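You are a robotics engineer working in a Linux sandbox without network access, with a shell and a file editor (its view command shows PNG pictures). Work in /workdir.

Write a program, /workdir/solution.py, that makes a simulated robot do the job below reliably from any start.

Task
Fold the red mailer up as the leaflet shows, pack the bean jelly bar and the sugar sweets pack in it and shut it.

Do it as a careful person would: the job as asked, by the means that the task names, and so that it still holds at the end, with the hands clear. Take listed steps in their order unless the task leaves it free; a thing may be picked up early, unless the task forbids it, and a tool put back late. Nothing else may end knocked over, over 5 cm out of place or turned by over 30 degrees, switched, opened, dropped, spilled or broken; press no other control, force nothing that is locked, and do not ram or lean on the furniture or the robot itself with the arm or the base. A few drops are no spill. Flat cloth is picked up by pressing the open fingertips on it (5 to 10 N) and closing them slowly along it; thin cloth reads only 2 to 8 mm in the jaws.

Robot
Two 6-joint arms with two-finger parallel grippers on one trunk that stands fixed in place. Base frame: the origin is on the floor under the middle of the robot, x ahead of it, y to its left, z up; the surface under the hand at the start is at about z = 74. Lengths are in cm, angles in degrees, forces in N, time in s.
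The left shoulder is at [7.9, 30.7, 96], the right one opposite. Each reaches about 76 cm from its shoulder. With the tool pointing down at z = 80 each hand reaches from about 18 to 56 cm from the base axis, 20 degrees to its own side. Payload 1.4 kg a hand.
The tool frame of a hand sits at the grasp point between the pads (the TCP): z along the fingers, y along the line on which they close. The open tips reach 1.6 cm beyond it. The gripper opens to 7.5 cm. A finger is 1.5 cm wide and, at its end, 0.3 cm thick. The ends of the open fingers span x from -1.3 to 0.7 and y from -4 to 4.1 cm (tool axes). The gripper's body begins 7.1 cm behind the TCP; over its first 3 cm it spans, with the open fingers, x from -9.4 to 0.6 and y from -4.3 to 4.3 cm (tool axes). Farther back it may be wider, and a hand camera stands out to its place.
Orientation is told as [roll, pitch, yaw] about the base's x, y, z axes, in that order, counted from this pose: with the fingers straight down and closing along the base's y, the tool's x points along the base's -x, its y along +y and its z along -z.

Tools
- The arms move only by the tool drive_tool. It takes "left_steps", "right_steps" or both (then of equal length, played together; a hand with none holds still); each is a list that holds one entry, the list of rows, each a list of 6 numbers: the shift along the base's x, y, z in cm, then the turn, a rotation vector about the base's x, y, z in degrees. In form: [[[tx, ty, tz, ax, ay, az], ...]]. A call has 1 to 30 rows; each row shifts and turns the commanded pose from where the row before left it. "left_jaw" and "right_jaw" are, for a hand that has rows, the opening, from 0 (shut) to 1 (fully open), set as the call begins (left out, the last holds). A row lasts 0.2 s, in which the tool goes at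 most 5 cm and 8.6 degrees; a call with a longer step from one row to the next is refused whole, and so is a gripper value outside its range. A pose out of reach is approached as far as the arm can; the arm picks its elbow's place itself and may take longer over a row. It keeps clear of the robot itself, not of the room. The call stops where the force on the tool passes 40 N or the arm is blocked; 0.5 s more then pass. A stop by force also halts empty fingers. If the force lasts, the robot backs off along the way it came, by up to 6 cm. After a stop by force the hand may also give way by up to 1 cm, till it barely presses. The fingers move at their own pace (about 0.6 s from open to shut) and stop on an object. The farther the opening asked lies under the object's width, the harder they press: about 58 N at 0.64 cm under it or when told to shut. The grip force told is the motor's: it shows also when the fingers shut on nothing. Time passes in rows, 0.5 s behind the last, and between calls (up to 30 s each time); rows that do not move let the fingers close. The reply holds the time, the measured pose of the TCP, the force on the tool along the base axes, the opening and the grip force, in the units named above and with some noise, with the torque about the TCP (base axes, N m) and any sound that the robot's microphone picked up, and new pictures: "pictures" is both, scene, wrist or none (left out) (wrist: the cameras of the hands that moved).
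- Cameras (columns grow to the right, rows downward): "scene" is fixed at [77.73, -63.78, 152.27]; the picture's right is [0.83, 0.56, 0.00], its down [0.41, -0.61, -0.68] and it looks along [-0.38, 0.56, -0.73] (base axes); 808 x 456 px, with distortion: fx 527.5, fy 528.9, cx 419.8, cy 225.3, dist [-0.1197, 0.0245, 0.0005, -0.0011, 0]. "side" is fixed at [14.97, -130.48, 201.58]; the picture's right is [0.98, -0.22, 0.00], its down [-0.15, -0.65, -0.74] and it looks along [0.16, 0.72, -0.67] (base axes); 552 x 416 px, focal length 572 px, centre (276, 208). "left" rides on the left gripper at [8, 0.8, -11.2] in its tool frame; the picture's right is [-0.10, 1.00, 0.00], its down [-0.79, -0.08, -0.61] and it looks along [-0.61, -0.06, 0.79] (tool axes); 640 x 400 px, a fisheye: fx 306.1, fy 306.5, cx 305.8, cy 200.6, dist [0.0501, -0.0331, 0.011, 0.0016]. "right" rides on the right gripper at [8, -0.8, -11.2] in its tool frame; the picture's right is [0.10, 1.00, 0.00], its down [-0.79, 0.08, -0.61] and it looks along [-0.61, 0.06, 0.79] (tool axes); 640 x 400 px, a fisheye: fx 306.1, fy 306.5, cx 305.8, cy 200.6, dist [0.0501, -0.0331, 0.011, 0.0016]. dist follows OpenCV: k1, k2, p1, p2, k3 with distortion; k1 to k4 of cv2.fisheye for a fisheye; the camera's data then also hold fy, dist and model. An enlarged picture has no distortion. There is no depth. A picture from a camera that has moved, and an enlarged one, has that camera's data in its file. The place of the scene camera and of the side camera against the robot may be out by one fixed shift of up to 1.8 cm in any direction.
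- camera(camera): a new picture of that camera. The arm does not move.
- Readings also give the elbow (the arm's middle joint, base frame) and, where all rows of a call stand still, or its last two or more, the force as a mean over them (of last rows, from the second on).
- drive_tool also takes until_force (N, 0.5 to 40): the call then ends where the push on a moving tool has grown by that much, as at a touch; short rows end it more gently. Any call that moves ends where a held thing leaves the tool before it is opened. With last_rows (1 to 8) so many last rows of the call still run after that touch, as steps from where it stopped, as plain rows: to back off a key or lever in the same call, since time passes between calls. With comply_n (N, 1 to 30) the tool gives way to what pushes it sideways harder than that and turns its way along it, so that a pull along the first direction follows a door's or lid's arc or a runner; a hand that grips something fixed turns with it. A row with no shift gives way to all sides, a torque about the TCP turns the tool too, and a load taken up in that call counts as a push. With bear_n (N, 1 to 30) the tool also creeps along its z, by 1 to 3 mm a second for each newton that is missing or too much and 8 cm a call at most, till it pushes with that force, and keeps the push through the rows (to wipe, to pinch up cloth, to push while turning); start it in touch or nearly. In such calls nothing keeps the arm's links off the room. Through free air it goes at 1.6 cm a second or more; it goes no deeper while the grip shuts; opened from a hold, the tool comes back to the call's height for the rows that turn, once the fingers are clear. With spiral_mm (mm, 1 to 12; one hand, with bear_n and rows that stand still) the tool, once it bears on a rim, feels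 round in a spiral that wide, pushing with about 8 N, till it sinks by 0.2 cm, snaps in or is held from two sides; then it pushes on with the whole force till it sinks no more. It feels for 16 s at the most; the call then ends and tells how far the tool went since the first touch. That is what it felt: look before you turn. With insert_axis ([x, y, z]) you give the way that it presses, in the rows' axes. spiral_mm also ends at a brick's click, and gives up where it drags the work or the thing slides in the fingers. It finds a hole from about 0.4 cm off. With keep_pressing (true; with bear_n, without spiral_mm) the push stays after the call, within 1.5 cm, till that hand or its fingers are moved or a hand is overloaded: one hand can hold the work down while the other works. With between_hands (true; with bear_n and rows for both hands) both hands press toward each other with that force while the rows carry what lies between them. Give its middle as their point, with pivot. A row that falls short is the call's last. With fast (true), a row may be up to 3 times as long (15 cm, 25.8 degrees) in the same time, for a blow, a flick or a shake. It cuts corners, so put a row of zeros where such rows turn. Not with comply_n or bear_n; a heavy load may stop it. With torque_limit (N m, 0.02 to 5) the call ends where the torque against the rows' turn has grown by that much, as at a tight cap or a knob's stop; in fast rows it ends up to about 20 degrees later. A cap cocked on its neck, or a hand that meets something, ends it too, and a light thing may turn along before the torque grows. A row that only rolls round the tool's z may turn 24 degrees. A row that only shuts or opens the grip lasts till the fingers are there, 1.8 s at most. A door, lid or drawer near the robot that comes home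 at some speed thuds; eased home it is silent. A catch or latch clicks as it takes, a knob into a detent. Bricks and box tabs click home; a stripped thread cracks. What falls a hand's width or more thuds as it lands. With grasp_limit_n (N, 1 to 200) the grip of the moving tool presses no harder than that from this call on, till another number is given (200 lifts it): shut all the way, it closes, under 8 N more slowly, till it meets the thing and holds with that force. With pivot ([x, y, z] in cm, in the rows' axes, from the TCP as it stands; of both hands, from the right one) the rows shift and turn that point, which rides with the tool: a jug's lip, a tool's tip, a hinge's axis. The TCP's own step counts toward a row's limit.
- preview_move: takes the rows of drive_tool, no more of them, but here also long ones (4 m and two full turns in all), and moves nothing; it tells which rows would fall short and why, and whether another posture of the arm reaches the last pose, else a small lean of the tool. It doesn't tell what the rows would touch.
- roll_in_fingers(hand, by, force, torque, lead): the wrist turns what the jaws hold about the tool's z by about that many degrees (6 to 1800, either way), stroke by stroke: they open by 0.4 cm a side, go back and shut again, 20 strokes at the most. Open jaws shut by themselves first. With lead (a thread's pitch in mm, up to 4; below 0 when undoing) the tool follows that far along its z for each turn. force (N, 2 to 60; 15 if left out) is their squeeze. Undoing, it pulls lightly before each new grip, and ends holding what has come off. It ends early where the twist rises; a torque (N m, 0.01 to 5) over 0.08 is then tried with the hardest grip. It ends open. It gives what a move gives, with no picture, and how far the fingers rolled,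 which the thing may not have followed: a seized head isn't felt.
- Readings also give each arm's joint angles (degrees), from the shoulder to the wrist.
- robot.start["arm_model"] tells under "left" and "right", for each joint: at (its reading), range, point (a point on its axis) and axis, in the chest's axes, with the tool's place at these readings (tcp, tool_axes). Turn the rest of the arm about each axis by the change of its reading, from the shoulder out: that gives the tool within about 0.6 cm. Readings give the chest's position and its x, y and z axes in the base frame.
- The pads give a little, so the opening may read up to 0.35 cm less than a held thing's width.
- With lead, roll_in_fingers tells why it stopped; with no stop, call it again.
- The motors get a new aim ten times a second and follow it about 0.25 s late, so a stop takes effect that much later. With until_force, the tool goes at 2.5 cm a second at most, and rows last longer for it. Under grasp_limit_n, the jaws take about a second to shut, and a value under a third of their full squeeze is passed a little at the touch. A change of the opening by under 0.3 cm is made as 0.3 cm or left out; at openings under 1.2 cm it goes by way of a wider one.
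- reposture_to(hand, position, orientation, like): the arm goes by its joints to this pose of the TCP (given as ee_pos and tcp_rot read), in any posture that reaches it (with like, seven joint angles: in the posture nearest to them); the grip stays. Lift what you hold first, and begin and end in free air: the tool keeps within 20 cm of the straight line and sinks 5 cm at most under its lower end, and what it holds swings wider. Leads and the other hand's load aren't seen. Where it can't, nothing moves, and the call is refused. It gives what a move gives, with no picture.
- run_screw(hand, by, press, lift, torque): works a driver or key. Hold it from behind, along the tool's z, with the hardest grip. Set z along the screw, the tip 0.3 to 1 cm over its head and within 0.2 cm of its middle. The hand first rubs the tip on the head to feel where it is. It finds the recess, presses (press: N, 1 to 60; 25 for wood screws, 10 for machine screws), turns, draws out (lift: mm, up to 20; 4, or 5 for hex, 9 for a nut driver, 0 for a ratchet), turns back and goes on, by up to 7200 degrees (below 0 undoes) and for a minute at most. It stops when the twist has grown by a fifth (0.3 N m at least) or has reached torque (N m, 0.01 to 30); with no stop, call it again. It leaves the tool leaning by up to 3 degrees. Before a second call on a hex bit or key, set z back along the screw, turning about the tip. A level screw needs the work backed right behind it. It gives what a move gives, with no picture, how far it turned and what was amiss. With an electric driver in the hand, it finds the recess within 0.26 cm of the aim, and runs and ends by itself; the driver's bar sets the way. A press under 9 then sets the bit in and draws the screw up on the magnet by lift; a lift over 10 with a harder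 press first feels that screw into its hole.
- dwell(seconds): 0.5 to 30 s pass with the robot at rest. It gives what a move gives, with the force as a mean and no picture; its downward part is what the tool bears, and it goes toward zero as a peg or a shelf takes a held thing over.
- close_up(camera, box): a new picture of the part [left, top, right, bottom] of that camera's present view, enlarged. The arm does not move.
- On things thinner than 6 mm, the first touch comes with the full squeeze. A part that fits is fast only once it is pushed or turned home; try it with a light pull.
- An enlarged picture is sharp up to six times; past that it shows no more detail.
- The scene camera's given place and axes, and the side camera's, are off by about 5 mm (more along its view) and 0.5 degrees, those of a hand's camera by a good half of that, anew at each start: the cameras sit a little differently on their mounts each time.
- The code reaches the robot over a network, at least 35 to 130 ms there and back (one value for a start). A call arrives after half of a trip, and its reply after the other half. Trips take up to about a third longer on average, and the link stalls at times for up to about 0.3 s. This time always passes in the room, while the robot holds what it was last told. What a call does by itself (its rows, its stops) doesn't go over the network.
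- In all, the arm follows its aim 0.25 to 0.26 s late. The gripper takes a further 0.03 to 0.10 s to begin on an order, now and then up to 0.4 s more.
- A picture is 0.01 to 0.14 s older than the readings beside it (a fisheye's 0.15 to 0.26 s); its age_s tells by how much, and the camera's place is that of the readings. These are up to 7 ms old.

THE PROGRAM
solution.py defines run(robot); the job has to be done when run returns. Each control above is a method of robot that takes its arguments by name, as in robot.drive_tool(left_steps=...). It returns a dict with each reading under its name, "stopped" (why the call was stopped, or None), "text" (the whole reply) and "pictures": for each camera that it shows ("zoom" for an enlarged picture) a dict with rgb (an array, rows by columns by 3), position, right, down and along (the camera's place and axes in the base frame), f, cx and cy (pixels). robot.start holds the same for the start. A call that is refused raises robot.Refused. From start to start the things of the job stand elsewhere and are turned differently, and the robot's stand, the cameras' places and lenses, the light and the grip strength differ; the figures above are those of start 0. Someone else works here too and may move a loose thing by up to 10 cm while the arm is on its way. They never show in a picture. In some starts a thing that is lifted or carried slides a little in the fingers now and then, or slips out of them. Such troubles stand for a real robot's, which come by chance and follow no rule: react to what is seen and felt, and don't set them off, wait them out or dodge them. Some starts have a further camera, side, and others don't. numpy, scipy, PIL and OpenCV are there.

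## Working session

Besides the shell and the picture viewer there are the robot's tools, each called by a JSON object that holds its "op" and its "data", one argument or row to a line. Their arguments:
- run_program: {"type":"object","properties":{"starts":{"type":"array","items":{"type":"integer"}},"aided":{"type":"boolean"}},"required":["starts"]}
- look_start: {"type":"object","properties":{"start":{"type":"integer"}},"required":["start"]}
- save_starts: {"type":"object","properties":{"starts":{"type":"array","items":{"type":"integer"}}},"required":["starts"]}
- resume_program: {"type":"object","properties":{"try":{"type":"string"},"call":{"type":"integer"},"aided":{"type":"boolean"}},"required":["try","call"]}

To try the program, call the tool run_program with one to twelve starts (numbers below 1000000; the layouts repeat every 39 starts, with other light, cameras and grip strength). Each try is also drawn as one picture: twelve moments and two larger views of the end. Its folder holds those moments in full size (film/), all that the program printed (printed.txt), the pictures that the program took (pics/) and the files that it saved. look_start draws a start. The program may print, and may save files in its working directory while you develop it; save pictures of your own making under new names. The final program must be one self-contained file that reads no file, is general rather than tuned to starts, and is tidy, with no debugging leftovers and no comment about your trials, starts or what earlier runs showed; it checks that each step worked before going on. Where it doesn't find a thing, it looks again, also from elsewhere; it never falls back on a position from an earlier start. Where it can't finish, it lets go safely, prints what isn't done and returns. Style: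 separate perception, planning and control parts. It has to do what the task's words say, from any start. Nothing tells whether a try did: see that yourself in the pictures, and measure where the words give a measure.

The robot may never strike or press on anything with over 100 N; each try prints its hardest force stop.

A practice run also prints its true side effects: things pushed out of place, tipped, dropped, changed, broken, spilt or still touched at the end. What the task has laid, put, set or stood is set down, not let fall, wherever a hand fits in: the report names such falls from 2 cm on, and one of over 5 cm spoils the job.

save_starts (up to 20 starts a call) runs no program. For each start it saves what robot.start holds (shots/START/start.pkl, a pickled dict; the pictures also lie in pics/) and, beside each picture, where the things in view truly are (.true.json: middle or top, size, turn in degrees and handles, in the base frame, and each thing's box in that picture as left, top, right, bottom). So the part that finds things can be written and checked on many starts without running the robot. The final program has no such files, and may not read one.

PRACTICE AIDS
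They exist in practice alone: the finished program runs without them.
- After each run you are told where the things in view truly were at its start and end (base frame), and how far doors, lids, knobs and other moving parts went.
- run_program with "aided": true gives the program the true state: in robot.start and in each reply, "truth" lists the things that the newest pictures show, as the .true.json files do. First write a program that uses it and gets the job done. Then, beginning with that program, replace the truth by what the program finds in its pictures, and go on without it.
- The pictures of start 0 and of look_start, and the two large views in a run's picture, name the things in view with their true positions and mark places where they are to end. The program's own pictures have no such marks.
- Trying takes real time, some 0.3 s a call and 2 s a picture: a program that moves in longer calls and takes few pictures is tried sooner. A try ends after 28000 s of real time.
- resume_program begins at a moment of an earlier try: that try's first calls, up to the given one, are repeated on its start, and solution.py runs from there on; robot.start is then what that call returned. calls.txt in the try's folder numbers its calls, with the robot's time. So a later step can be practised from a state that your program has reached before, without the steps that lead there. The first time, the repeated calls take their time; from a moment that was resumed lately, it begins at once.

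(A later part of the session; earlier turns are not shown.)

```bash
cd /workdir; ls; ls -la dev tmp | head -100; wc -l dev/*.py
```

```text
__pycache__
dev
old
pics
runs
shots
solution.py
start0
tmp
dev:
total 380
drwxr-xr-x  2 agent agent  4096 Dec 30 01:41 .
drwxr-xr-x 10 agent agent  4096 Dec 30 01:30 ..
-rw-r--r--  1 agent agent  4873 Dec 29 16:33 a_base.py
-rw-r--r--  1 agent agent  3677 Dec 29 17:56 b_kin.py
-rw-r--r--  1 agent agent  4756 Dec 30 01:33 c_model.py
-rw-r--r--  1 agent agent   858 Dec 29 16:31 cam.py
-rw-r--r--  1 agent agent  2164 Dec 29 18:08 chk.py
-rw-r--r--  1 agent agent  4842 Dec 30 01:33 d_shape.py
-rw-r--r--  1 agent agent  1218 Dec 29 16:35 e1.py
-rw-r--r--  1 agent agent  2156 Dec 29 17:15 e10.py
-rw-r--r--  1 agent agent  1111 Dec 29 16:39 e2.py
-rw-r--r--  1 agent agent  1859 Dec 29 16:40 e3.py
-rw-r--r--  1 agent agent  1757 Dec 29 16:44 e4.py
-rw-r--r--  1 agent agent  1552 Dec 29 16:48 e5.py
-rw-r--r--  1 agent agent   998 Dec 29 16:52 e6.py
-rw-r--r--  1 agent agent  2140 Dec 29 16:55 e7.py
-rw-r--r--  1 agent agent  2254 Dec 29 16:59 e8.py
-rw-r--r--  1 agent agent  1825 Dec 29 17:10 e9.py
-rw-r--r--  1 agent agent 19546 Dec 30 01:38 e_track.py
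-rw-r--r--  1 agent agent 24405 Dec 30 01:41 f_plan.py
-rw-r--r--  1 agent agent  8708 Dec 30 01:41 g_hands.py
-rw-r--r--  1 agent agent  3855 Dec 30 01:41 h_eyes.py
-rw-r--r--  1 agent agent 32404 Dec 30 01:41 i_job.py
-rw-r--r--  1 agent agent  1260 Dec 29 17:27 lib.py
-rwxr-xr-x  1 agent agent   175 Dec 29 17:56 mk.sh
-rw-r--r--  1 agent agent   718 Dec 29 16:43 mont.py
-rw-r--r--  1 agent agent 10512 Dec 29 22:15 t_dev.py
-rw-r--r--  1 agent agent  3367 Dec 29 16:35 t_flat.py
-rw-r--r--  1 agent agent  6198 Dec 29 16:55 t_motion.py
-rw-r--r--  1 agent agent  4587 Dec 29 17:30 x1.py
-rw-r--r--  1 agent agent  7163 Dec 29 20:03 x10.py
-rw-r--r--  1 agent agent  7199 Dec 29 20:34 x11.py
-rw-r--r--  1 agent agent  7438 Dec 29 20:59 x12.py
-rw-r--r--  1 agent agent  7338 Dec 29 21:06 x13.py
-rw-r--r--  1 agent agent  7913 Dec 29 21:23 x14.py
-rw-r--r--  1 agent agent  8639 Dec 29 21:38 x15.py
-rw-r--r--  1 agent agent  8953 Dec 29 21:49 x16.py
-rw-r--r--  1 agent agent 11004 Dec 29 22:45 x17.py
-rw-r--r--  1 agent agent  1316 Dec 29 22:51 x18.py
-rw-r--r--  1 agent agent   271 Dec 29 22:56 x19.py
-rw-r--r--  1 agent agent  2681 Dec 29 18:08 x2.py
-rw-r--r--  1 agent agent   386 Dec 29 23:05 x20.py
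-rw-r--r--  1 agent agent   354 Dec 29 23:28 x21.py
-rw-r--r--  1 agent agent   280 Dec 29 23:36 x22.py
-rw-r--r--  1 agent agent   228 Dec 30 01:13 x23.py
-rw-r--r--  1 agent agent  2628 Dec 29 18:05 x2b.py
-rw-r--r--  1 agent agent  1203 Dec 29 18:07 x3.py
-rw-r--r--  1 agent agent  1879 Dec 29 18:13 x4.py
-rw-r--r--  1 agent agent  3327 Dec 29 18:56 x5.py
-rw-r--r--  1 agent agent  1694 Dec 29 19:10 x6.py
-rw-r--r--  1 agent agent  2272 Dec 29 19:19 x7.py
-rw-r--r--  1 agent agent  1501 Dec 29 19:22 x8.py
-rw-r--r--  1 agent agent  3737 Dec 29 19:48 x9.py
-rw-r--r--  1 agent agent 21669 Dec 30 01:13 x_steps.py

tmp:
total 50796
drwxr-xr-x  2 agent agent    4096 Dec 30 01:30 .
drwxr-xr-x 10 agent agent    4096 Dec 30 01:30 ..
-rw-r--r--  1 agent agent  462880 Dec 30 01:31 a.png
-rw-r--r--  1 agent agent 1838837 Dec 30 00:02 ajar.pkl
-rw-r--r--  1 agent agent 2035775 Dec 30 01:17 b.png
-rw-r--r--  1 agent agent     944 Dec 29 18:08 c1.py
-rw-r--r--  1 agent agent    1836 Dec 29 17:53 c2.py
-rw-r--r--  1 agent agent    1379 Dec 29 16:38 cal.py
-rw-r--r--  1 agent agent    1867 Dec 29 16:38 cal2.py
-rw-r--r--  1 agent agent 1838824 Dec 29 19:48 creased.pkl
-rw-r--r--  1 agent agent 1838803 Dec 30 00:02 deep.pkl
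-rw-r--r--  1 agent agent    3521 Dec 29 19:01 dry.py
-rw-r--r--  1 agent agent 1838667 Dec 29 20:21 ears.pkl
-rw-r--r--  1 agent agent 1838620 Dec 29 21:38 edge.pkl
-rw-r--r--  1 agent agent 1837157 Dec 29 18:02 flat.pkl
-rw-r--r--  1 agent agent    1080 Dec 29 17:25 fr.py
-rw-r--r--  1 agent agent 1837124 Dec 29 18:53 front.pkl
-rw-r--r--  1 agent agent    1098 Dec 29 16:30 geo.py
-rw-r--r--  1 agent agent     780 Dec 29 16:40 grip.py
-rw-r--r--  1 agent agent 1838620 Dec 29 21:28 half.pkl
-rw-r--r--  1 agent agent 1838620 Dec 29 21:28 handed.pkl
-rw-r--r--  1 agent agent 1838824 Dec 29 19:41 held.pkl
-rw-r--r--  1 agent agent    1027 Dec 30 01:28 i1.py
-rw-r--r--  1 agent agent    1247 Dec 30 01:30 i2.py
-rw-r--r--  1 agent agent 1838851 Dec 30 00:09 in.pkl
-rw-r--r--  1 agent agent    1130 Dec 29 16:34 kin.py
-rw-r--r--  1 agent agent     361 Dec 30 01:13 log.txt
-rw-r--r--  1 agent agent 2943805 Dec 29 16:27 m0.png
-rw-r--r--  1 agent agent 2883978 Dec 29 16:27 m1.png
-rw-r--r--  1 agent agent     639 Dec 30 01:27 m1.py
-rw-r--r--  1 agent agent   11556 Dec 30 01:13 meta.pkl
-rw-r--r--  1 agent agent 1838830 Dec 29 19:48 nudged.pkl
-rw-r--r--  1 agent agent   43692 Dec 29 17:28 obs.pkl
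-rw-r--r--  1 agent agent    1842 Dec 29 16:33 outline.py
-rw-r--r--  1 agent agent    1104 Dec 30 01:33 p1.py
-rw-r--r--  1 agent agent    1083 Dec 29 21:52 p10.py
-rw-r--r--  1 agent agent    1120 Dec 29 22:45 p11.py
-rw-r--r--  1 agent agent     679 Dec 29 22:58 p12.py
-rw-r--r--  1 agent agent     758 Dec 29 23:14 p13.py
-rw-r--r--  1 agent agent    1528 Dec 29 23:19 p14.py
-rw-r--r--  1 agent agent     796 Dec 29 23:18 p15.py
   151 dev/a_base.py
    81 dev/b_kin.py
    99 dev/c_model.py
    22 dev/cam.py
    36 dev/chk.py
   100 dev/d_shape.py
    19 dev/e1.py
    31 dev/e10.py
    22 dev/e2.py
    32 dev/e3.py
    28 dev/e4.py
    26 dev/e5.py
    14 dev/e6.py
    30 dev/e7.py
    32 dev/e8.py
    28 dev/e9.py
   375 dev/e_track.py
   485 dev/f_plan.py
   186 dev/g_hands.py
    70 dev/h_eyes.py
   652 dev/i_job.py
    22 dev/lib.py
    12 dev/mont.py
   146 dev/t_dev.py
    59 dev/t_flat.py
   110 dev/t_motion.py
    64 dev/x1.py
    95 dev/x10.py
    97 dev/x11.py
   107 dev/x12.py
   106 dev/x13.py
   106 dev/x14.py
   117 dev/x15.py
   116 dev/x16.py
   144 dev/x17.py
    19 dev/x18.py
     6 dev/x19.py
    36 dev/x2.py
     5 dev/x20.py
     5 dev/x21.py
     3 dev/x22.py
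     4 dev/x23.py
    36 dev/x2b.py
    14 dev/x3.py
    20 dev/x4.py
    47 dev/x5.py
    20 dev/x6.py
    32 dev/x7.py
    20 dev/x8.py
    48 dev/x9.py
   254 dev/x_steps.py
  4389 total
```

```bash
cd /workdir/dev; cat a_base.py b_kin.py c_model.py
```

```text
import numpy as np
import cv2
from scipy.spatial.transform import Rotation

# ----------------------------------------------------------------------------
# Geometry helpers
# ----------------------------------------------------------------------------
EX, EY, EZ = np.eye(3)
TOOL_DOWN = np.diag([-1.0, 1.0, -1.0])
SIDES = ("left", "right")


def vec(*values):
    return np.array(values, float)


def unit(v):
    v = np.asarray(v, float)
    return v / max(np.linalg.norm(v), 1e-12)


def cosd(a):
    return np.cos(np.radians(a))


def sind(a):
    return np.sin(np.radians(a))


def wrap(a):
    return (a + 180.0) % 360.0 - 180.0


def heading(v):
    return float(np.degrees(np.arctan2(v[1], v[0])))


def rotvec(v):
    """Rotation matrix of a rotation vector in degrees."""
    return cv2.Rodrigues(np.radians(np.asarray(v, float)))[0]


def turn_of(R):
    """Rotation vector in degrees of a rotation matrix."""
    return Rotation.from_matrix(R).as_rotvec(degrees=True)


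def frame(R=None, p=None):
    T = np.eye(4)
    if R is not None:
        T[:3, :3] = R
    if p is not None:
        T[:3, 3] = p
    return T


def inverse(T):
    return frame(T[:3, :3].T, -T[:3, :3].T @ T[:3, 3])


def apply(T, points):
    return np.asarray(points, float) @ T[:3, :3].T + T[:3, 3]


def turn_about(point, turn):
    """Rigid motion that turns about an axis through a point."""
    R = rotvec(turn)
    return frame(R, point - R @ point)


def flat_pose(x, y, z, yaw):
    return frame(rotvec(EZ * yaw), (x, y, z))


def tool_axes(along, across):
    """Tool orientation with the fingers along one direction and x as near as can be to another."""
    z = unit(along)
    x = unit(across - z * np.dot(across, z))
    return np.column_stack([x, np.cross(z, x), z])


def blend(A, B, s):
    """The pose a share s of the way from A to B."""
    R = rotvec(turn_of(B[:3, :3] @ A[:3, :3].T) * s) @ A[:3, :3]
    return frame(R, A[:3, 3] + (B[:3, 3] - A[:3, 3]) * s)


def read_pose(reply, side):
    R = Rotation.from_euler("xyz", reply[side + "_tcp_rot"], degrees=True).as_matrix()
    return frame(R @ TOOL_DOWN, reply[side + "_ee_pos"])


# ----------------------------------------------------------------------------
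# Cameras
# ----------------------------------------------------------------------------
class Picture:
    """A picture with its lens and its pose (columns: right, down, along)."""

    def __init__(self, data):
        self.rgb = np.ascontiguousarray(data["rgb"])
        self.height, self.width = self.rgb.shape[:2]
        R = np.column_stack([data["right"], data["down"], data["along"]])
        u, _, vt = np.linalg.svd(R)
        self.pose = frame(u @ vt, data["position"])
        self.focal = vec(data["f"], data.get("fy", data["f"]))
        self.centre = vec(data["cx"], data["cy"])
        self.model = data.get("model")
        self.dist = np.asarray(data.get("dist", np.zeros(5)), float)

    def pixels(self, local):
        """Pixels of points given in the camera's own axes."""
        x, y, z = local[..., 0], local[..., 1], local[..., 2]
        k = self.dist
        if self.model == "fisheye":
            r = np.hypot(x, y) + 1e-9
            t = np.minimum(np.arctan2(r, z), 1.6)
            t2 = t * t
            s = t * (1 + t2 * (k[0] + t2 * (k[1] + t2 * (k[2] + t2 * k[3])))) / r
            a, b = x * s, y * s
        else:
            z = np.maximum(z, 1e-3)
            a, b = x / z, y / z
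            r2 = np.minimum(a * a + b * b, 1.5)
            s = 1 + r2 * (k[0] + r2 * (k[1] + r2 * k[4]))
            a, b = (a * s + 2 * k[2] * a * b + k[3] * (r2 + 2 * a * a),
                    b * s + k[2] * (r2 + 2 * b * b) + 2 * k[3] * a * b)
        return np.stack([a, b], -1) * self.focal + self.centre

    def project(self, points, pose=None):
        return self.pixels(apply(inverse(self.pose if pose is None else pose), points))

    def rays(self, pixels):
        """Unit rays of pixels, in the camera's own axes."""
        q = (np.asarray(pixels, float).reshape(-1, 2) - self.centre) / self.focal
        k = self.dist
        if self.model == "fisheye":
            r = np.linalg.norm(q, axis=1) + 1e-9
            t = r.copy()
            for _ in range(8):
                t2 = t * t
                t = r / (1 + t2 * (k[0] + t2 * (k[1] + t2 * (k[2] + t2 * k[3]))))
            return np.column_stack([q * (np.sin(t) / r)[:, None], np.cos(t)])
        flat = cv2.undistortPoints(q.reshape(-1, 1, 2), np.eye(3), k).reshape(-1, 2)
        d = np.column_stack([flat, np.ones(len(flat))])
        return d / np.linalg.norm(d, axis=1)[:, None]

    def on_level(self, pixels, z):
        """Where the rays of pixels meet the level plane at height z."""
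        d = self.rays(pixels) @ self.pose[:3, :3].T
        eye = self.pose[:3, 3]
        return eye + d * ((z - eye[2]) / np.minimum(d[:, 2], -1e-3))[:, None]


# ----------------------------------------------------------------------------
# The arms: kinematics and shape
# ----------------------------------------------------------------------------
MIRROR = {"left": 1.0, "right": -1.0}
ARM_ROOT = {"left": vec(6.0, 30.0, 96.0), "right": vec(6.0, -30.0, 96.0)}
SHOULDER_OUT, UPPER_ARM, FOREARM, FOREARM_BEND = 2.0, 26.4, 25.22, 13.76
WRIST_LINK, HAND_LENGTH, HAND_CRANK = 7.4, 16.63, 4.4
JOINT_RANGE = np.array([[-148, 173], [-88, 118], [2, 175], [-88, 88], [2, 178], [-118, 118]], float)


def read_joints(reply, side):
    return np.delete(np.array(reply[side + "_joint angles"], float), 2)


def forward(side, q):
    """Tool pose and the points shoulder, elbow, end of forearm and wrist for six joint angles."""
    s = MIRROR[side]
    out = vec(cosd(q[0]), -s * sind(q[0]), 0.0)
    across = np.cross(EZ, out)

    def leaning(angle):
        return sind(angle) * out + cosd(angle) * EZ

    shoulder = ARM_ROOT[side] + SHOULDER_OUT * out
    elbow = shoulder + UPPER_ARM * leaning(q[1])
    knuckle = elbow + FOREARM * leaning(q[1] + q[2] - FOREARM_BEND)
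    pitch = q[1] + q[2] + q[3]
    wrist = knuckle + WRIST_LINK * leaning(pitch)
    z = cosd(q[4] - 90) * leaning(pitch) + s * sind(q[4] - 90) * across
    x = rotvec(-s * q[5] * z) @ leaning(pitch + 90)
    tool = frame(np.column_stack([x, np.cross(z, x), z]), wrist + HAND_LENGTH * z + HAND_CRANK * x)
    return tool, np.array([shoulder, elbow, knuckle, wrist])


def backward(side, tool):
    """Joint angles for a tool pose, and how many degrees they stay inside their ranges (below 0: out of reach)."""
    s = MIRROR[side]
    x, z = tool[:3, 0], tool[:3, 2]
    w = tool[:3, 3] - HAND_LENGTH * z - HAND_CRANK * x - ARM_ROOT[side]
    azimuth = np.arctan2(w[1], w[0])
    out = vec(np.cos(azimuth), np.sin(azimuth), 0.0)
    across = vec(-out[1], out[0], 0.0)
    pitch = np.arctan2(z @ out, z[2]) % (2 * np.pi)
    swing = np.degrees(np.arcsin(np.clip(s * (z @ across), -1, 1)))
    r = np.hypot(w[0], w[1]) - SHOULDER_OUT - WRIST_LINK * np.sin(pitch)
    h = w[2] - WRIST_LINK * np.cos(pitch)
    span = np.hypot(r, h)
    c = (span ** 2 - UPPER_ARM ** 2 - FOREARM ** 2) / (2 * UPPER_ARM * FOREARM)
    bend = np.arccos(np.clip(c, -1, 1))
    lean = np.arctan2(r, h) - np.arctan2(FOREARM * np.sin(bend), UPPER_ARM + FOREARM * np.cos(bend))
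    back = np.cos(pitch) * out - np.sin(pitch) * EZ
    roll = np.degrees(np.arctan2(-s * (x @ np.cross(z, back)), x @ back))
    q2, q3 = np.degrees(lean), np.degrees(bend) + FOREARM_BEND
    q = vec(-s * np.degrees(azimuth), q2, q3, np.degrees(pitch) - q2 - q3, 90 + swing, roll)
    slack = min(np.min(q - JOINT_RANGE[:, 0]), np.min(JOINT_RANGE[:, 1] - q),
                5.0 * (UPPER_ARM + FOREARM - 0.3 - span))
    return q, float(slack)


def jacobian(side, q):
    """Shift (cm) and turn (radians) of the tool for each radian of each joint."""
    tool = forward(side, q)[0]
    columns = []
    for step in np.eye(6) * 0.01:
        moved = forward(side, q + step)[0]
        spin = moved[:3, :3] @ tool[:3, :3].T
        columns.append(np.r_[moved[:3, 3] - tool[:3, 3], spin[2, 1], spin[0, 2], spin[1, 0]])
    return np.array(columns).T / np.radians(0.01)


JOINT_STIFFNESS = vec(80.0, 80.0, 80.0, 10.0, 10.0, 10.0)
TIP = vec(0.0, 0.0, 1.6)


def joint_lead(side, q, force, point=TIP, moment=(0.0, 0.0, 0.0)):
    """Degrees by which the aim of the soft joints must lead for a point of the tool to give a force and a moment."""
    arm = forward(side, q)[0][:3, :3] @ point
    torque = jacobian(side, q).T @ np.r_[force, np.cross(arm, force) + moment] / 100.0
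    return np.degrees(torque / JOINT_STIFFNESS)


# ----------------------------------------------------------------------------
# The mailer. Its frame lies on the table: origin under the middle of the floor
# panel, x to its right, y to its back (the lid). Outlines are those of the flat
# blank. The floor and the back wall both turn up from the crease between them.
# ----------------------------------------------------------------------------
TABLE, CARD = 74.0, 0.25
HALF_WIDTH, HALF_DEPTH, WALL = 10.83, 6.65, 6.31
EAR_X, RIM_X, INNER_X, INNER_END = 10.5, 17.13, 17.81, 24.0
LID_Y, TUCK_Y, TUCK_END, WING_X = 12.96, 25.9, 31.7, 9.7


class Panel:
    def __init__(self, name, parent, point, axis, outline):
        self.name, self.parent = name, parent
        self.point = vec(point[0], point[1], CARD / 2)
        self.axis = vec(axis[0], axis[1], 0.0)
        outline = np.array(outline, float)
        following = np.roll(outline, -1, 0)
        if np.sum(outline[:, 0] * following[:, 1] - outline[:, 1] * following[:, 0]) < 0:
            outline = outline[::-1]
        self.outline = outline


def build_panels():
    def both(half):
        return half + [(-x, y) for x, y in half[::-1]]

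    front = [(EAR_X, -HALF_DEPTH), (EAR_X, -LID_Y), (1.05, -LID_Y), (0.95, -12.4), (0.5, -11.98)]
    tuck = [(9.2, TUCK_Y), (9.2, 29.8), (9.0, 30.55), (8.5, 31.15), (7.85, 31.55), (7.1, TUCK_END)]
    panels = [
        Panel("floor", None, (0, HALF_DEPTH), (-1, 0), both([(HALF_WIDTH, -HALF_DEPTH), (HALF_WIDTH, HALF_DEPTH)])),
        Panel("front", "floor", (0, -HALF_DEPTH), (-1, 0), both(front)),
        Panel("back", None, (0, HALF_DEPTH), (1, 0), both([(EAR_X, HALF_DEPTH), (EAR_X, LID_Y)])),
        Panel("lid", "back", (0, LID_Y), (1, 0), both([(WING_X, LID_Y), (WING_X, TUCK_Y)])),
        Panel("tuck", "lid", (0, TUCK_Y), (1, 0), both(tuck)),
    ]
    ear = [(EAR_X, 6.95), (16.3, 6.95), (16.65, 7.4), (16.65, 11.15), (14.2, 12.5), (EAR_X, 12.75)]
    wing = [(WING_X, 13.15), (11.3, 13.8), (12.45, 14.75), (13.45, 15.95), (14.6, 17.85), (15.05, 18.9),
            (15.05, 23.45), (WING_X, 25.35)]

    def strip(x0, y0, x1, y1):
        return [(x0, -y0), (x1, -y1), (x1, y1), (x0, y0)]

    for s, tag in ((1, "R"), (-1, "L")):
        for name, parent, hinge, outline in (
                ("front_ear", "front", EAR_X, [(x, -y) for x, y in ear]),
                ("back_ear", "back", EAR_X, ear),
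                ("outer", "floor", HALF_WIDTH, strip(HALF_WIDTH, 6.75, RIM_X, 6.75)),
                ("rim", "outer" + tag, RIM_X, strip(RIM_X, 6.35, INNER_X, 6.33)),
                ("inner", "rim" + tag, INNER_X, strip(INNER_X, 6.33, INNER_END, 6.05)),
                ("wing", "lid", WING_X, wing)):
            panels.append(Panel(name + tag, parent, (s * hinge, 0), (0, -s), [(s * x, y) for x, y in outline]))
    return {panel.name: panel for panel in panels}


PANELS = build_panels()
NAMES = list(PANELS)
OUTLINE = np.vstack([np.column_stack([p.outline, np.zeros(len(p.outline))]) for p in PANELS.values()])


def panel_frames(pose, angles):
    """For each panel, the motion that takes its points of the flat blank to where they are now."""
    frames = {}
    for name, panel in PANELS.items():
        frames[name] = frames.get(panel.parent, pose) @ turn_about(panel.point, panel.axis * angles.get(name, 0.0))
    return frames


def on_table(x, y, facing):
    """The mailer's pose at a place, with its lid towards a heading."""
    return flat_pose(x, y, TABLE, facing - 90.0)


def nudged(pose, x, y, yaw):
    return frame(rotvec(EZ * yaw) @ pose[:3, :3], pose[:3, 3] + (x, y, 0.0))


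# ----------------------------------------------------------------------------
# The things to pack. A frame lies under the middle of each, x along it. Their
# prints are sketched as patches (x0, y0, x1, y1) and discs (x, y, radius).
# ----------------------------------------------------------------------------
class Item:
    def __init__(self, name, size, sketch):
        self.name, self.size, self.sketch = name, vec(*size), sketch

    def outline(self, pose):
        return apply(pose, [(x, y, 0.0) * self.size / 2 for x in (-1.0, -0.5, 0.0, 0.5, 1.0) for y in (-1.0, 1.0)])


BAR = Item("bean jelly bar", (14.0, 4.5, 1.9), [
    ((-7.0, -2.25, 7.0, 1.55), (112, 78, 138)), ((-7.0, 1.55, 7.0, 2.25), (218, 214, 221)),
    ((-5.4, -0.7, 1.2, 1.5), (172, 150, 184)), ((-6.3, -1.85, 2.1, -1.1), (148, 120, 166)),
    ((4.65, -0.3, 1.6), (190, 172, 196)), ((4.65, -0.3, 1.15), (76, 33, 35))])
PACK = Item("sugar sweets pack", (11.0, 5.2, 1.8), [
    ((-5.5, -2.6, 5.5, 1.85), (228, 218, 198)), ((-5.5, 1.85, 5.5, 2.6), (225, 225, 222)),
    ((-1.65, -0.75, 4.75, 1.35), (140, 126, 106)), ((-1.65, -1.9, 4.85, -1.3), (190, 176, 152)),
    ((-3.7, -0.3, 1.1), (221, 145, 161))])
```

```bash
cd /workdir/dev; cat d_shape.py e_track.py
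```

```text
# ----------------------------------------------------------------------------
# Shapes for keeping clear: the arms as balls (x, y, z, radius), the card as flat panels
# ----------------------------------------------------------------------------
FINGER_BALLS = np.array([
    [0.0, 0.15, 1.1, 0.55], [-0.1, 0.25, 0.0, 0.65], [-1.3, 0.25, -0.2, 0.6], [-0.1, 0.45, -1.5, 0.7],
    [-1.4, 0.45, -1.6, 0.7], [-2.7, 0.45, -1.7, 0.7], [-0.3, 0.7, -3.2, 0.9], [-2.2, 0.7, -3.3, 0.9],
    [-4.0, 0.7, -3.4, 0.9], [-0.6, 1.1, -5.2, 1.2], [-3.0, 1.1, -5.2, 1.2], [-5.5, 1.1, -5.2, 1.2],
    [-8.2, 1.1, -6.2, 1.2]])
BODY_BALLS = np.array(
    [[x, y, -8.0, 1.5] for x in (-0.8, -3.2, -5.6, -8.0) for y in (-2.9, 0.0, 2.9)]
    + [[-4.4, 0.0, z, 3.1] for z in (-11.0, -14.0, -17.0, -19.0)]
    + [[x, 0.0, -12.0, 1.4] for x in (0.0, 2.0, 4.0, 6.0)] + [[8.6, 0.0, -12.0, 2.4]])
FINGERS = slice(0, 2 * len(FINGER_BALLS))
HAND = slice(0, 2 * len(FINGER_BALLS) + len(BODY_BALLS))
BEAM = vec(-12.0, -42.0, 83.0), vec(12.5, 42.0, 89.5)
FOOTING = vec(-12.0, -45.0, 60.0), vec(16.0, 45.0, 84.0)
MAST = np.array([[0.0, 0.0, z, 3.5] for z in range(90, 135, 3)])


def robot_balls(side, tool, gap):
    """The balls of a hand and its arm: fingers, gripper, wrist, forearm, upper arm."""
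    fingers = np.vstack([(FINGER_BALLS + [0, gap / 2, 0, 0]) * [1, s, 1, 1] for s in (1, -1)])
    hand = np.vstack([fingers, BODY_BALLS])
    hand[:, :3] = apply(tool, hand[:, :3])
    shoulder, elbow, knuckle, wrist = forward(side, backward(side, tool)[0])[1]
    motor = unit(np.cross(np.cross(EZ, wrist - ARM_ROOT[side]), knuckle - wrist))
    arm = [[*(wrist + motor * d), 3.4] for d in (3.0, 6.0)] + [[*(knuckle + motor * 4.0), 4.0]]
    for a, b, count, radius in ((wrist, knuckle, 2, 3.6), (knuckle, elbow, 7, 4.2), (elbow, shoulder, 6, 4.8)):
        arm += [[*(a + (b - a) * k / count), radius] for k in range(count)]
    return np.vstack([hand, arm])


def ball_gap(a, b):
    d = np.linalg.norm(a[:, None, :3] - b[None, :, :3], axis=2)
    return float(np.min(d - a[:, None, 3] - b[None, :, 3]))


def box_gap(balls, low, high):
    outside = np.maximum(np.maximum(low - balls[:, :3], balls[:, :3] - high), 0.0)
    return float(np.min(np.linalg.norm(outside, axis=1) - balls[:, 3]))


def trunk_gap(balls):
    """Room between a hand with its wrist and the robot's own beam and mast."""
    near = balls[:HAND.stop + 6]
    return min(box_gap(near, *BEAM), box_gap(near, *FOOTING), ball_gap(near, MAST))


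def panel_borders(outline):
    """Half planes (nx, ny, offset) that bound a panel."""
    hull = cv2.convexHull(outline.astype(np.float32)).reshape(-1, 2).astype(float)
    along = np.roll(hull, -1, 0) - hull
    normals = np.column_stack([along[:, 1], -along[:, 0]]) / np.linalg.norm(along, axis=1)[:, None]
    normals *= np.sign(np.sum(normals * (hull - hull.mean(0)), axis=1))[:, None]
    return np.column_stack([normals, np.sum(normals * hull, axis=1)])


BORDERS = {name: panel_borders(panel.outline) for name, panel in PANELS.items()}


def beyond_panel(name, flat):
    """How far points of the blank's plane lie outside a panel (below 0: inside)."""
    border = BORDERS[name]
    return np.max(flat[..., :2] @ border[:, :2].T - border[:, 2], axis=-1)


def card_gap(balls, frames, names):
    least = np.inf
    for name in names:
        local = apply(inverse(frames[name]), balls[:, :3])
        d = np.hypot(np.maximum(beyond_panel(name, local), 0.0), local[:, 2] - CARD / 2)
        least = min(least, float(np.min(d - balls[:, 3])) - CARD / 2)
    return least


def cast_on_card(eye, rays, frames):
    """For each ray the number of the first panel that it meets (-1: none) and the distance."""
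    first, reach = np.full(len(rays), -1), np.full(len(rays), np.inf)
    for k, name in enumerate(PANELS):
        back = inverse(frames[name])
        origin, local = apply(back, eye), rays @ back[:3, :3].T
        t = (CARD / 2 - origin[2]) / np.where(np.abs(local[:, 2]) < 1e-6, 1e-6, local[:, 2])
        hit = (t > 0) & (t < reach) & (beyond_panel(name, origin + local * t[:, None]) < 0)
        first[hit], reach[hit] = k, t[hit]
    return first, reach


def hidden_by_robot(eye, rays, reach, balls, margin):
    """Which rays pass through an arm, the mast or the beam before they have gone their reach."""
    balls = np.vstack([balls, MAST])
    towards = balls[:, :3] - eye
    t = rays @ towards.T
    miss = np.sum(towards ** 2, axis=1) - t ** 2
    hidden = np.any((miss < (balls[:, 3] + margin) ** 2) & (t > 0) & (t < reach[:, None] + balls[:, 3]), axis=1)
    steps = np.where(np.abs(rays) < 1e-9, 1e-9, rays)
    a, b = (BEAM[0] - margin - eye) / steps, (BEAM[1] + margin - eye) / steps
    enter, leave = np.minimum(a, b).max(1), np.maximum(a, b).min(1)
    return hidden | ((enter < leave) & (enter > 0) & (enter < reach))


# ----------------------------------------------------------------------------
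# Perception: one estimate holds the errors of the arms and cameras and the
# state of the mailer, and is fitted to the card's edges in the pictures
# ----------------------------------------------------------------------------
ARM_DOUBT = np.r_[[4.0] * 6, [0.5] * 3, [0.4] * 2, [0.3] * 3, [0.25] * 3]
FIXED_DOUBT = np.r_[[0.5] * 3, [1.0] * 3]
TUNE_AT = {"left": slice(0, 17), "right": slice(17, 34), "scene": slice(34, 40), "side": slice(40, 46)}
TUNES = 46
STATES = TUNES + 3 + len(NAMES)
SHAKE = np.r_[[0.2] * 3, [0.1] * 3]
GRAIN = np.r_[0.4, 0.4, 1.5, [4.0] * len(NAMES)]


def lineage(name):
    return lineage(PANELS[name].parent) + [name] if name else []


def edge_marks(spacing):
    """Points along the cut edges and creases: panel number, place, outward normal."""
    marks = []
    for k, panel in enumerate(PANELS.values()):
        for a, b in zip(panel.outline, np.roll(panel.outline, -1, 0)):
            count = max(1, int(round(np.linalg.norm(b - a) / spacing)))
            t = unit(b - a)
            marks += [[k, *(a + (b - a) * (i + 0.5) / count), t[1], -t[0]] for i in range(count)]
    marks = np.array(marks)
    level = np.zeros((len(marks), 1))
    return marks[:, 0].astype(int), np.hstack([marks[:, 1:3], level + CARD / 2]), np.hstack([marks[:, 3:], level])


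def outline_rings(spacing):
    """Panel numbers and places of points that run round each panel."""
    rings = [[k, *point, CARD / 2] for k, panel in enumerate(PANELS.values())
             for a, b in zip(panel.outline, np.roll(panel.outline, -1, 0))
             for point in np.linspace(a, b, 1 + int(np.linalg.norm(b - a) / spacing), endpoint=False)]
    return np.array(rings)[:, 0].astype(int), np.array(rings)[:, 1:]


MARK_PANEL, MARK_POINT, MARK_NORMAL = edge_marks(0.6)
RING_PANEL, RING_POINT = outline_rings(3.0)
RING_ENDS = np.flatnonzero(np.diff(RING_PANEL)) + 1
CARRIED_BY = np.array([[hinge in lineage(name) for hinge in NAMES] for name in NAMES])


def placed(frames, panels, points):
    """Points of the flat blank where they are now, and the axes of their panels."""
    stack = np.array([frames[name] for name in NAMES])[panels]
    return np.einsum("nij,nj->ni", stack[:, :3, :3], points) + stack[:, :3, 3], stack[:, :3, :3]


def sample(image, pixels):
    """Values of an image at a two-dimensional array of pixels."""
    pixels = pixels.astype(np.float32)
    return cv2.remap(image, pixels[..., 0], pixels[..., 1], cv2.INTER_LINEAR, borderMode=cv2.BORDER_REPLICATE)


class View(Picture):
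    """A picture with the readings of its moment and the measures that edges are found in."""

    def __init__(self, camera, data, reply):
        super().__init__(data)
        self.camera = camera
        self.joints = {side: read_joints(reply, side) for side in SIDES}
        self.gaps = {side: reply[side + "_finger_gap"] for side in SIDES}
        if camera in SIDES:
            self.mount = inverse(read_pose(reply, camera)) @ self.pose
        smooth = cv2.GaussianBlur(self.rgb.astype(np.float32), (0, 0), 0.7)
        red, rest = smooth[..., 0], smooth[..., 1:].max(2)
        self.redness = (red - rest) / (red + rest + 12.0)
        self.shade = np.log(smooth[..., 1] + 8.0)


class Estimate:
    """The mailer's state is a shift and a turn on the table and the angle of each panel."""

    def __init__(self):
        self.tune = np.zeros(TUNES)
        self.pose = on_table(38.0, 0.0, 0.0)
        self.angles = dict.fromkeys(NAMES, 0.0)
        self.cov = np.diag(np.r_[ARM_DOUBT, ARM_DOUBT, FIXED_DOUBT, FIXED_DOUBT, 0.1 * GRAIN] ** 2)

    # -- the arms and cameras as they truly stand
    def footing(self, side, tune):
        t = tune[TUNE_AT[side]]
        return frame(None, t[6:9]) @ turn_about(vec(35.0, 0.0, TABLE), vec(t[9], t[10], 0.0))

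    def tool(self, side, joints, tune=None):
        tune = self.tune if tune is None else tune
        return self.footing(side, tune) @ forward(side, joints + tune[TUNE_AT[side]][:6])[0]

    def joints_for(self, side, tool):
        """The joint readings at which the tool truly has this pose, and their slack."""
        q, slack = backward(side, inverse(self.footing(side, self.tune)) @ tool)
        q = q - self.tune[TUNE_AT[side]][:6]
        return q, min(slack, backward(side, forward(side, q)[0])[1], q[2] - FOREARM_BEND - 10.0)

    def eye(self, view, tune=None):
        tune = self.tune if tune is None else tune
        t = tune[TUNE_AT[view.camera]][-6:]
        given = view.mount if view.camera in SIDES else view.pose
        pose = frame(rotvec(t[:3]) @ given[:3, :3], given[:3, 3] + t[3:])
        return self.tool(view.camera, view.joints[view.camera], tune) @ pose if view.camera in SIDES else pose

    def screening_balls(self, view):
        balls = []
        for side in SIDES:
            own = robot_balls(side, self.tool(side, view.joints[side]), view.gaps[side])
            balls.append(own[:HAND.stop - 5] if side == view.camera else own)
        return np.vstack(balls)

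    def eye_twists(self, view):
        """Turn (radians) and shift of a camera for a unit of each of its errors."""
        back = inverse(self.eye(view))
        twists = np.zeros((6, TUNES))
        for k in range(TUNES)[TUNE_AT[view.camera]]:
            D = (self.eye(view, self.tune + 0.01 * np.eye(TUNES)[k]) @ back - np.eye(4)) / 0.01
            twists[:, k] = D[2, 1], D[0, 2], D[1, 0], *D[:3, 3]
        return twists

    # -- the mailer
    def frames(self, **changes):
        return panel_frames(self.pose, {**self.angles, **changes})

    def moved(self, step):
        """Pose and angles after a step of the mailer's state."""
        return nudged(self.pose, *step[:3]), {name: self.angles[name] + d for name, d in zip(NAMES, step[3:])}

    def loosen(self, doubts):
        """Admit that the mailer's state may have changed by so much since it was last seen."""
        self.cov[TUNES:, TUNES:] += np.diag(doubts ** 2)

    def forget(self, index, doubt):
        self.cov[TUNES + index, :] = self.cov[:, TUNES + index] = 0.0
        self.cov[TUNES + index, TUNES + index] = doubt ** 2

    def expect(self, doubt, **angles):
        """Take some panels to stand at new angles, give or take a doubt."""
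        for name, angle in angles.items():
            self.angles[name] = angle
            self.forget(3 + NAMES.index(name), doubt)

    def expect_at(self, pose, shift, yaw):
        self.pose = pose
        for index, doubt in enumerate((shift, shift, yaw)):
            self.forget(index, doubt)

    def doubts(self):
        return np.sqrt(np.diag(self.cov)[TUNES:])

    def fit(self, views, step, rounds=7):
        """Fit the state to the card's edges, from a step that is about right; returns the share of edges matched."""
        size = STATES + 6 * len(views)
        prior = np.diag(np.r_[np.zeros(STATES), np.tile(SHAKE, len(views)) ** -2.0])
        prior[:STATES, :STATES] = np.linalg.inv(self.cov)
        spread = np.linalg.inv(prior + np.diag(np.r_[np.zeros(TUNES), GRAIN ** -2.0, np.zeros(size - STATES)]))
        twists = [self.eye_twists(view) for view in views]
        screens = [self.screening_balls(view) for view in views]
        x = np.r_[np.zeros(TUNES), step, np.zeros(size - STATES)]
        for turn in range(rounds):
            frames = panel_frames(*self.moved(x[TUNES:STATES]))
            rows, offsets, widths = [], [], []
            for k, view in enumerate(views):
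                own = slice(STATES + 6 * k, STATES + 6 * k + 6)
                eye = self.eye(view, self.tune + x[:TUNES])
                eye = frame(rotvec(x[own][:3]) @ eye[:3, :3], eye[:3, 3] + x[own][3:])
                edges = Edges(view, eye, frames, screens[k])
                J = np.zeros((len(edges.points), size))
                J[:, :TUNES] = -edges.wrench @ twists[k]
                J[:, TUNES:STATES] = edges.mailer_slopes(self.pose[:3, 3] + (*x[TUNES:TUNES + 2], 0.0), frames)
                J[:, own] = -edges.slopes_about(eye[:3, 3])
                doubt = np.sqrt(np.sum((J @ spread) * J, axis=1))
                width = np.clip(2.5 * doubt, 3.0, 70.0) * 0.55 ** turn + 2.5
                rows.append(J), widths.append(width), offsets.append(edges.search(width))
            J, offset, width = (np.concatenate(part) for part in (rows, offsets, widths))
            found = np.isfinite(offset)
            offset = np.nan_to_num(offset)
            step = np.zeros(size)
            for _ in range(6):
                weight = found / (1 + ((offset - J @ step) / (0.3 * width)) ** 2) ** 2 / (0.4 * width) ** 2
                information = prior + J.T @ (J * weight[:, None])
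                step = np.linalg.solve(information, J.T @ (weight * offset) - prior @ x)
            x += step
        self.pose, self.angles = self.moved(x[TUNES:STATES])
        self.tune = self.tune + x[:TUNES]
        self.cov = np.linalg.inv(information)[:STATES, :STATES]
        return float(np.sum(found & (np.abs(offset - J @ step) < 1.5)) / max(len(found), 30))


class Edges:
    """The card's edges that a camera should see, for one state of the mailer."""

    def __init__(self, view, eye, frames, screens):
        self.view = view
        middle, axes = placed(frames, MARK_PANEL, MARK_POINT)
        outward = np.einsum("nij,nj->ni", axes, MARK_NORMAL)
        face, origin = axes[:, :, 2], eye[:3, 3]
        reach = np.linalg.norm(middle - origin, axis=1)
        rays = (middle - origin) / reach[:, None]
        across = np.cross(rays, np.cross(outward, face))
        across /= np.linalg.norm(across, axis=1)[:, None] + 1e-9
        across *= np.sign(np.sum(across * outward, axis=1))[:, None]
        points = middle + face * (CARD / 2 * np.sign(np.sum(across * face, axis=1)))[:, None]
        pixels = view.project(points, eye)
        keep = ((pixels > 5).all(1) & (pixels < [view.width - 6, view.height - 6]).all(1)
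                & (rays @ eye[:3, 2] > 0.3))
        keep[keep] = ~hidden_by_robot(origin, rays[keep], reach[keep], screens, 0.3)
        index = np.flatnonzero(keep)
        probe = np.maximum(4.0 * reach[index] / view.focal[0], 0.45)[:, None] * across[index]
        inner = middle[index] - 0.1 * outward[index] - origin
        outer = points[index] + probe - origin
        both = np.vstack([inner, outer])
        first, _ = cast_on_card(origin, both / np.linalg.norm(both, axis=1)[:, None], frames)
        seen = first[:len(index)] == MARK_PANEL[index]
        index = index[seen & (first[len(index):] < 0)]
        self.panel, self.points, self.pixels = MARK_PANEL[index], points[index], pixels[index]
        slope = np.stack([view.project(self.points + 0.01 * axis, eye) - self.pixels for axis in np.eye(3)], 2) / 0.01
        along = np.einsum("nij,nj->ni", slope, np.cross(outward, face)[index])
        normal = np.column_stack([along[:, 1], -along[:, 0]]) / (np.linalg.norm(along, axis=1)[:, None] + 1e-9)
        self.normal = normal * np.sign(np.einsum("ni,nij,nj->n", normal, slope, across[index]))[:, None]
        push = np.einsum("ni,nij->nj", self.normal, slope)
        self.wrench = np.hstack([np.cross(self.points, push), push])

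    def slopes_about(self, centre):
        """Pixels that each edge moves for a degree about each axis through a point, and for a cm along it."""
        push = self.wrench[:, 3:]
        return np.hstack([np.radians(np.cross(self.points - centre, push)), push])

    def mailer_slopes(self, origin, frames):
        columns = [self.slopes_about(origin)[:, [3, 4, 2]]]
        for k, (name, panel) in enumerate(PANELS.items()):
            axis, point = frames[name][:3, :3] @ panel.axis, apply(frames[name], panel.point)
            turn = np.radians(self.wrench @ np.r_[axis, np.cross(point, axis)])
            columns.append((turn * CARRIED_BY[self.panel, k])[:, None])
        return np.hstack(columns)

    def search(self, width):
        """How far along its normal each edge lies in the picture (nan: not found)."""
        if not len(width):
            return np.zeros(0)
        half = np.ceil(width.max()) + 3.0
        s = np.arange(-half, half + 0.1, 0.5)
        lines = self.pixels[:, None] + s[None, :, None] * self.normal[:, None]
        red, shade = sample(self.view.redness, lines), sample(self.view.shade, lines)
        inside, outside = red[:, :-12], red[:, 12:]
        likely = (inside > 0.25) & (inside - outside > 0.17) & (shade[:, 12:] - shade[:, :-12] > 0.1)
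        steep = shade[:, 7:-5] - shade[:, 5:-7] + red[:, 5:-7] - red[:, 7:-5]
        s = s[6:-6]
        score = steep * likely * np.exp(-0.5 * (s / width[:, None]) ** 2) * (np.abs(s) <= width[:, None])
        best = np.clip(score.argmax(1), 1, len(s) - 2)
        rows = np.arange(len(best))
        a, b, c = (steep[rows, best + k] for k in (-1, 0, 1))
        fine = np.clip(0.25 * (a - c) / np.minimum(a - 2 * b + c, -1e-6), -0.25, 0.25)
        return np.where(score.max(1) > 0.03, s[best] + fine, np.nan)


class Silhouettes:
    """The red of some views, coarsely, to try states of the mailer against: +1 red, -1 not red, 0 hidden."""
    SHRINK = 4

    def __init__(self, estimate, views):
        self.estimate, self.views = estimate, views
        self.eyes = [estimate.eye(view) for view in views]
        self.signs = [self.sign_map(view, eye) for view, eye in zip(views, self.eyes)]

    def sign_map(self, view, eye):
        size = view.width // self.SHRINK, view.height // self.SHRINK
        cropped = view.redness[:size[1] * self.SHRINK, :size[0] * self.SHRINK]
        red = cv2.resize(np.clip((cropped - 0.27) / 0.06, -1.0, 1.0), size, interpolation=cv2.INTER_AREA)
        grid = np.stack(np.meshgrid(np.arange(size[0]), np.arange(size[1])), -1)
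        rays = view.rays((grid + 0.5) * self.SHRINK - 0.5) @ eye[:3, :3].T
        screens = self.estimate.screening_balls(view)
        hidden = hidden_by_robot(eye[:3, 3], rays, np.full(len(rays), 300.0), screens, 0.3).reshape(red.shape)
        return np.where(hidden, np.maximum(red, 0.0), red)

    def covered(self, points):
        """The signs of each view that an outline covers."""
        for view, eye, signs in zip(self.views, self.eyes, self.signs):
            pixels = (view.project(points, eye) + 0.5) / self.SHRINK - 0.5
            mask = np.zeros(signs.shape, np.uint8)
            for ring in np.split(np.round(np.clip(pixels, -1e3, 1e3) * 16).astype(np.int32), RING_ENDS):
                cv2.fillPoly(mask, [ring], 1, shift=4)
            yield signs[mask > 0]

    def outline(self, step):
        return placed(panel_frames(*self.estimate.moved(step)), RING_PANEL, RING_POINT)[0]

    def score(self, points):
        return float(sum(signs.sum() for signs in self.covered(points)))

    def misfit(self):
        """The share of the estimated outline that shows no card."""
        signs = np.concatenate(list(self.covered(self.outline(0.0 * GRAIN))))
        return float((np.sum(signs < -0.5) + 50.0) / (np.sum(np.abs(signs) > 0.5) + 50.0))

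    def climb(self, step, doubts):
        """The best step of the mailer's state near a given one, changing one value at a time; and its score."""
        home, best = step, self.score(self.outline(step))
        free = np.flatnonzero(doubts > 0.7 * GRAIN)
        for spans in (np.linspace(-2.5, 2.5, 11), (-1.0, -0.5, -0.2, 0.2, 0.5, 1.0), (-0.3, -0.1, 0.1, 0.3)):
            for k in free:
                for trial in step + np.outer(spans, np.eye(len(step))[k] * doubts[k]):
                    score = self.score(self.outline(trial)) - 8.0 * np.sum(((trial - home) / doubts) ** 2)
                    if score > best:
                        step, best = trial, score
        return step, best

    def search(self, reach, turn):
        """The best place of the mailer on a grid about where it is thought to be."""
        pose = self.estimate.pose
        shape = apply(inverse(pose), self.outline(0.0 * GRAIN))
        places = [(x, y, yaw) for x in np.arange(-reach[0], reach[0] + 0.1, 4.0)
                  for y in np.arange(-reach[1], reach[1] + 0.1, 4.0) for yaw in np.arange(-turn, turn + 0.1, 15.0)]
        best = max(places, key=lambda place: self.score(apply(nudged(pose, *place), shape)))
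        return np.r_[best, np.zeros(len(NAMES))]


# ----------------------------------------------------------------------------
# Perception of the things to pack: their sketches are matched in a view from above
# ----------------------------------------------------------------------------
TABLE_GREY = 190.0


def colour_measures(rgb):
    """Brightness and two colour contrasts, in which light and colour cast are mere offsets."""
    red, green, blue = np.log(rgb.astype(np.float32) + 12.0).transpose(2, 0, 1)
    return np.dstack([green, 2.0 * (red - green), 2.0 * (blue - green)])


def sketch_of(item, yaw, cell):
    """An item's print, turned, as a template with no mean, and the part of the template that counts."""
    half = int(np.ceil((np.hypot(*item.size[:2]) / 2 + 0.8) / cell))
    ticks = (np.arange(3 * (2 * half + 1)) - 3 * half - 1) * cell / 3
    x, y = (np.stack(np.meshgrid(ticks, ticks), -1) @ rotvec(EZ * yaw)[:2, :2]).transpose(2, 0, 1)
    rgb = np.full((*x.shape, 3), TABLE_GREY, np.float32)
    for shape, colour in item.sketch:
        if len(shape) == 3:
            rgb[np.hypot(x - shape[0], y - shape[1]) < shape[2]] = colour
        else:
            rgb[(x > shape[0]) & (y > shape[1]) & (x < shape[2]) & (y < shape[3])] = colour
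    counts = ((np.abs(x) < item.size[0] / 2 + 0.3) & (np.abs(y) < item.size[1] / 2 + 0.1))[1::3, 1::3]
    template = colour_measures(cv2.GaussianBlur(rgb, (0, 0), 0.3 * 3 / cell)[1::3, 1::3])
    template = (template - template[counts].mean(0)) * counts[..., None]
    return template / np.linalg.norm(template), counts.astype(np.float32)


def match_sketch(item, top, yaws, cell):
    """The best (likeness, column, row, yaw) of an item's print in a view from above."""
    found = []
    for yaw in yaws:
        template, counts = sketch_of(item, yaw, cell)
        sums, squares = cv2.filter2D(top, -1, counts), cv2.filter2D(np.sum(top ** 2, axis=2), -1, counts)
        spread = squares - np.sum(sums ** 2, axis=2) / counts.sum()
        overlap = sum(cv2.filter2D(top[..., k], -1, template[..., k]) for k in range(3))
        likeness = overlap / np.sqrt(np.maximum(spread, 0.0) + 0.003 * counts.sum())
        row, column = np.unravel_index(likeness.argmax(), likeness.shape)
        found.append((float(likeness[row, column]), column, row, yaw))
    return max(found)


def find_item(item, estimate, view, centre, reach, level=TABLE):
    """How like the item the best place within reach of a centre is, and the item's pose there."""
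    eye, yaws = estimate.eye(view), np.arange(0.0, 360.0, 10.0)
    for cell in (0.4, 0.1):
        fine = cell / 2
        ticks = np.arange(-reach - 8.0, reach + 8.0, fine)
        grid = np.stack(np.meshgrid(centre[0] + ticks, centre[1] + ticks, [level + item.size[2]]), -1)[:, :, 0]
        pixels = view.project(grid, eye)
        rgb = sample(view.rgb, pixels).astype(np.float32)
        rgb[((pixels < 0) | (pixels > [view.width - 1, view.height - 1])).any(2)] = TABLE_GREY
        top = colour_measures(cv2.GaussianBlur(rgb, (0, 0), 0.3 / fine)[::2, ::2])
        likeness, column, row, yaw = match_sketch(item, top, yaws, cell)
        centre, reach, yaws = grid[2 * row, 2 * column], 1.0, yaw + np.arange(-7.5, 7.6, 1.5)
    return likeness, flat_pose(centre[0], centre[1], level, yaw)
```

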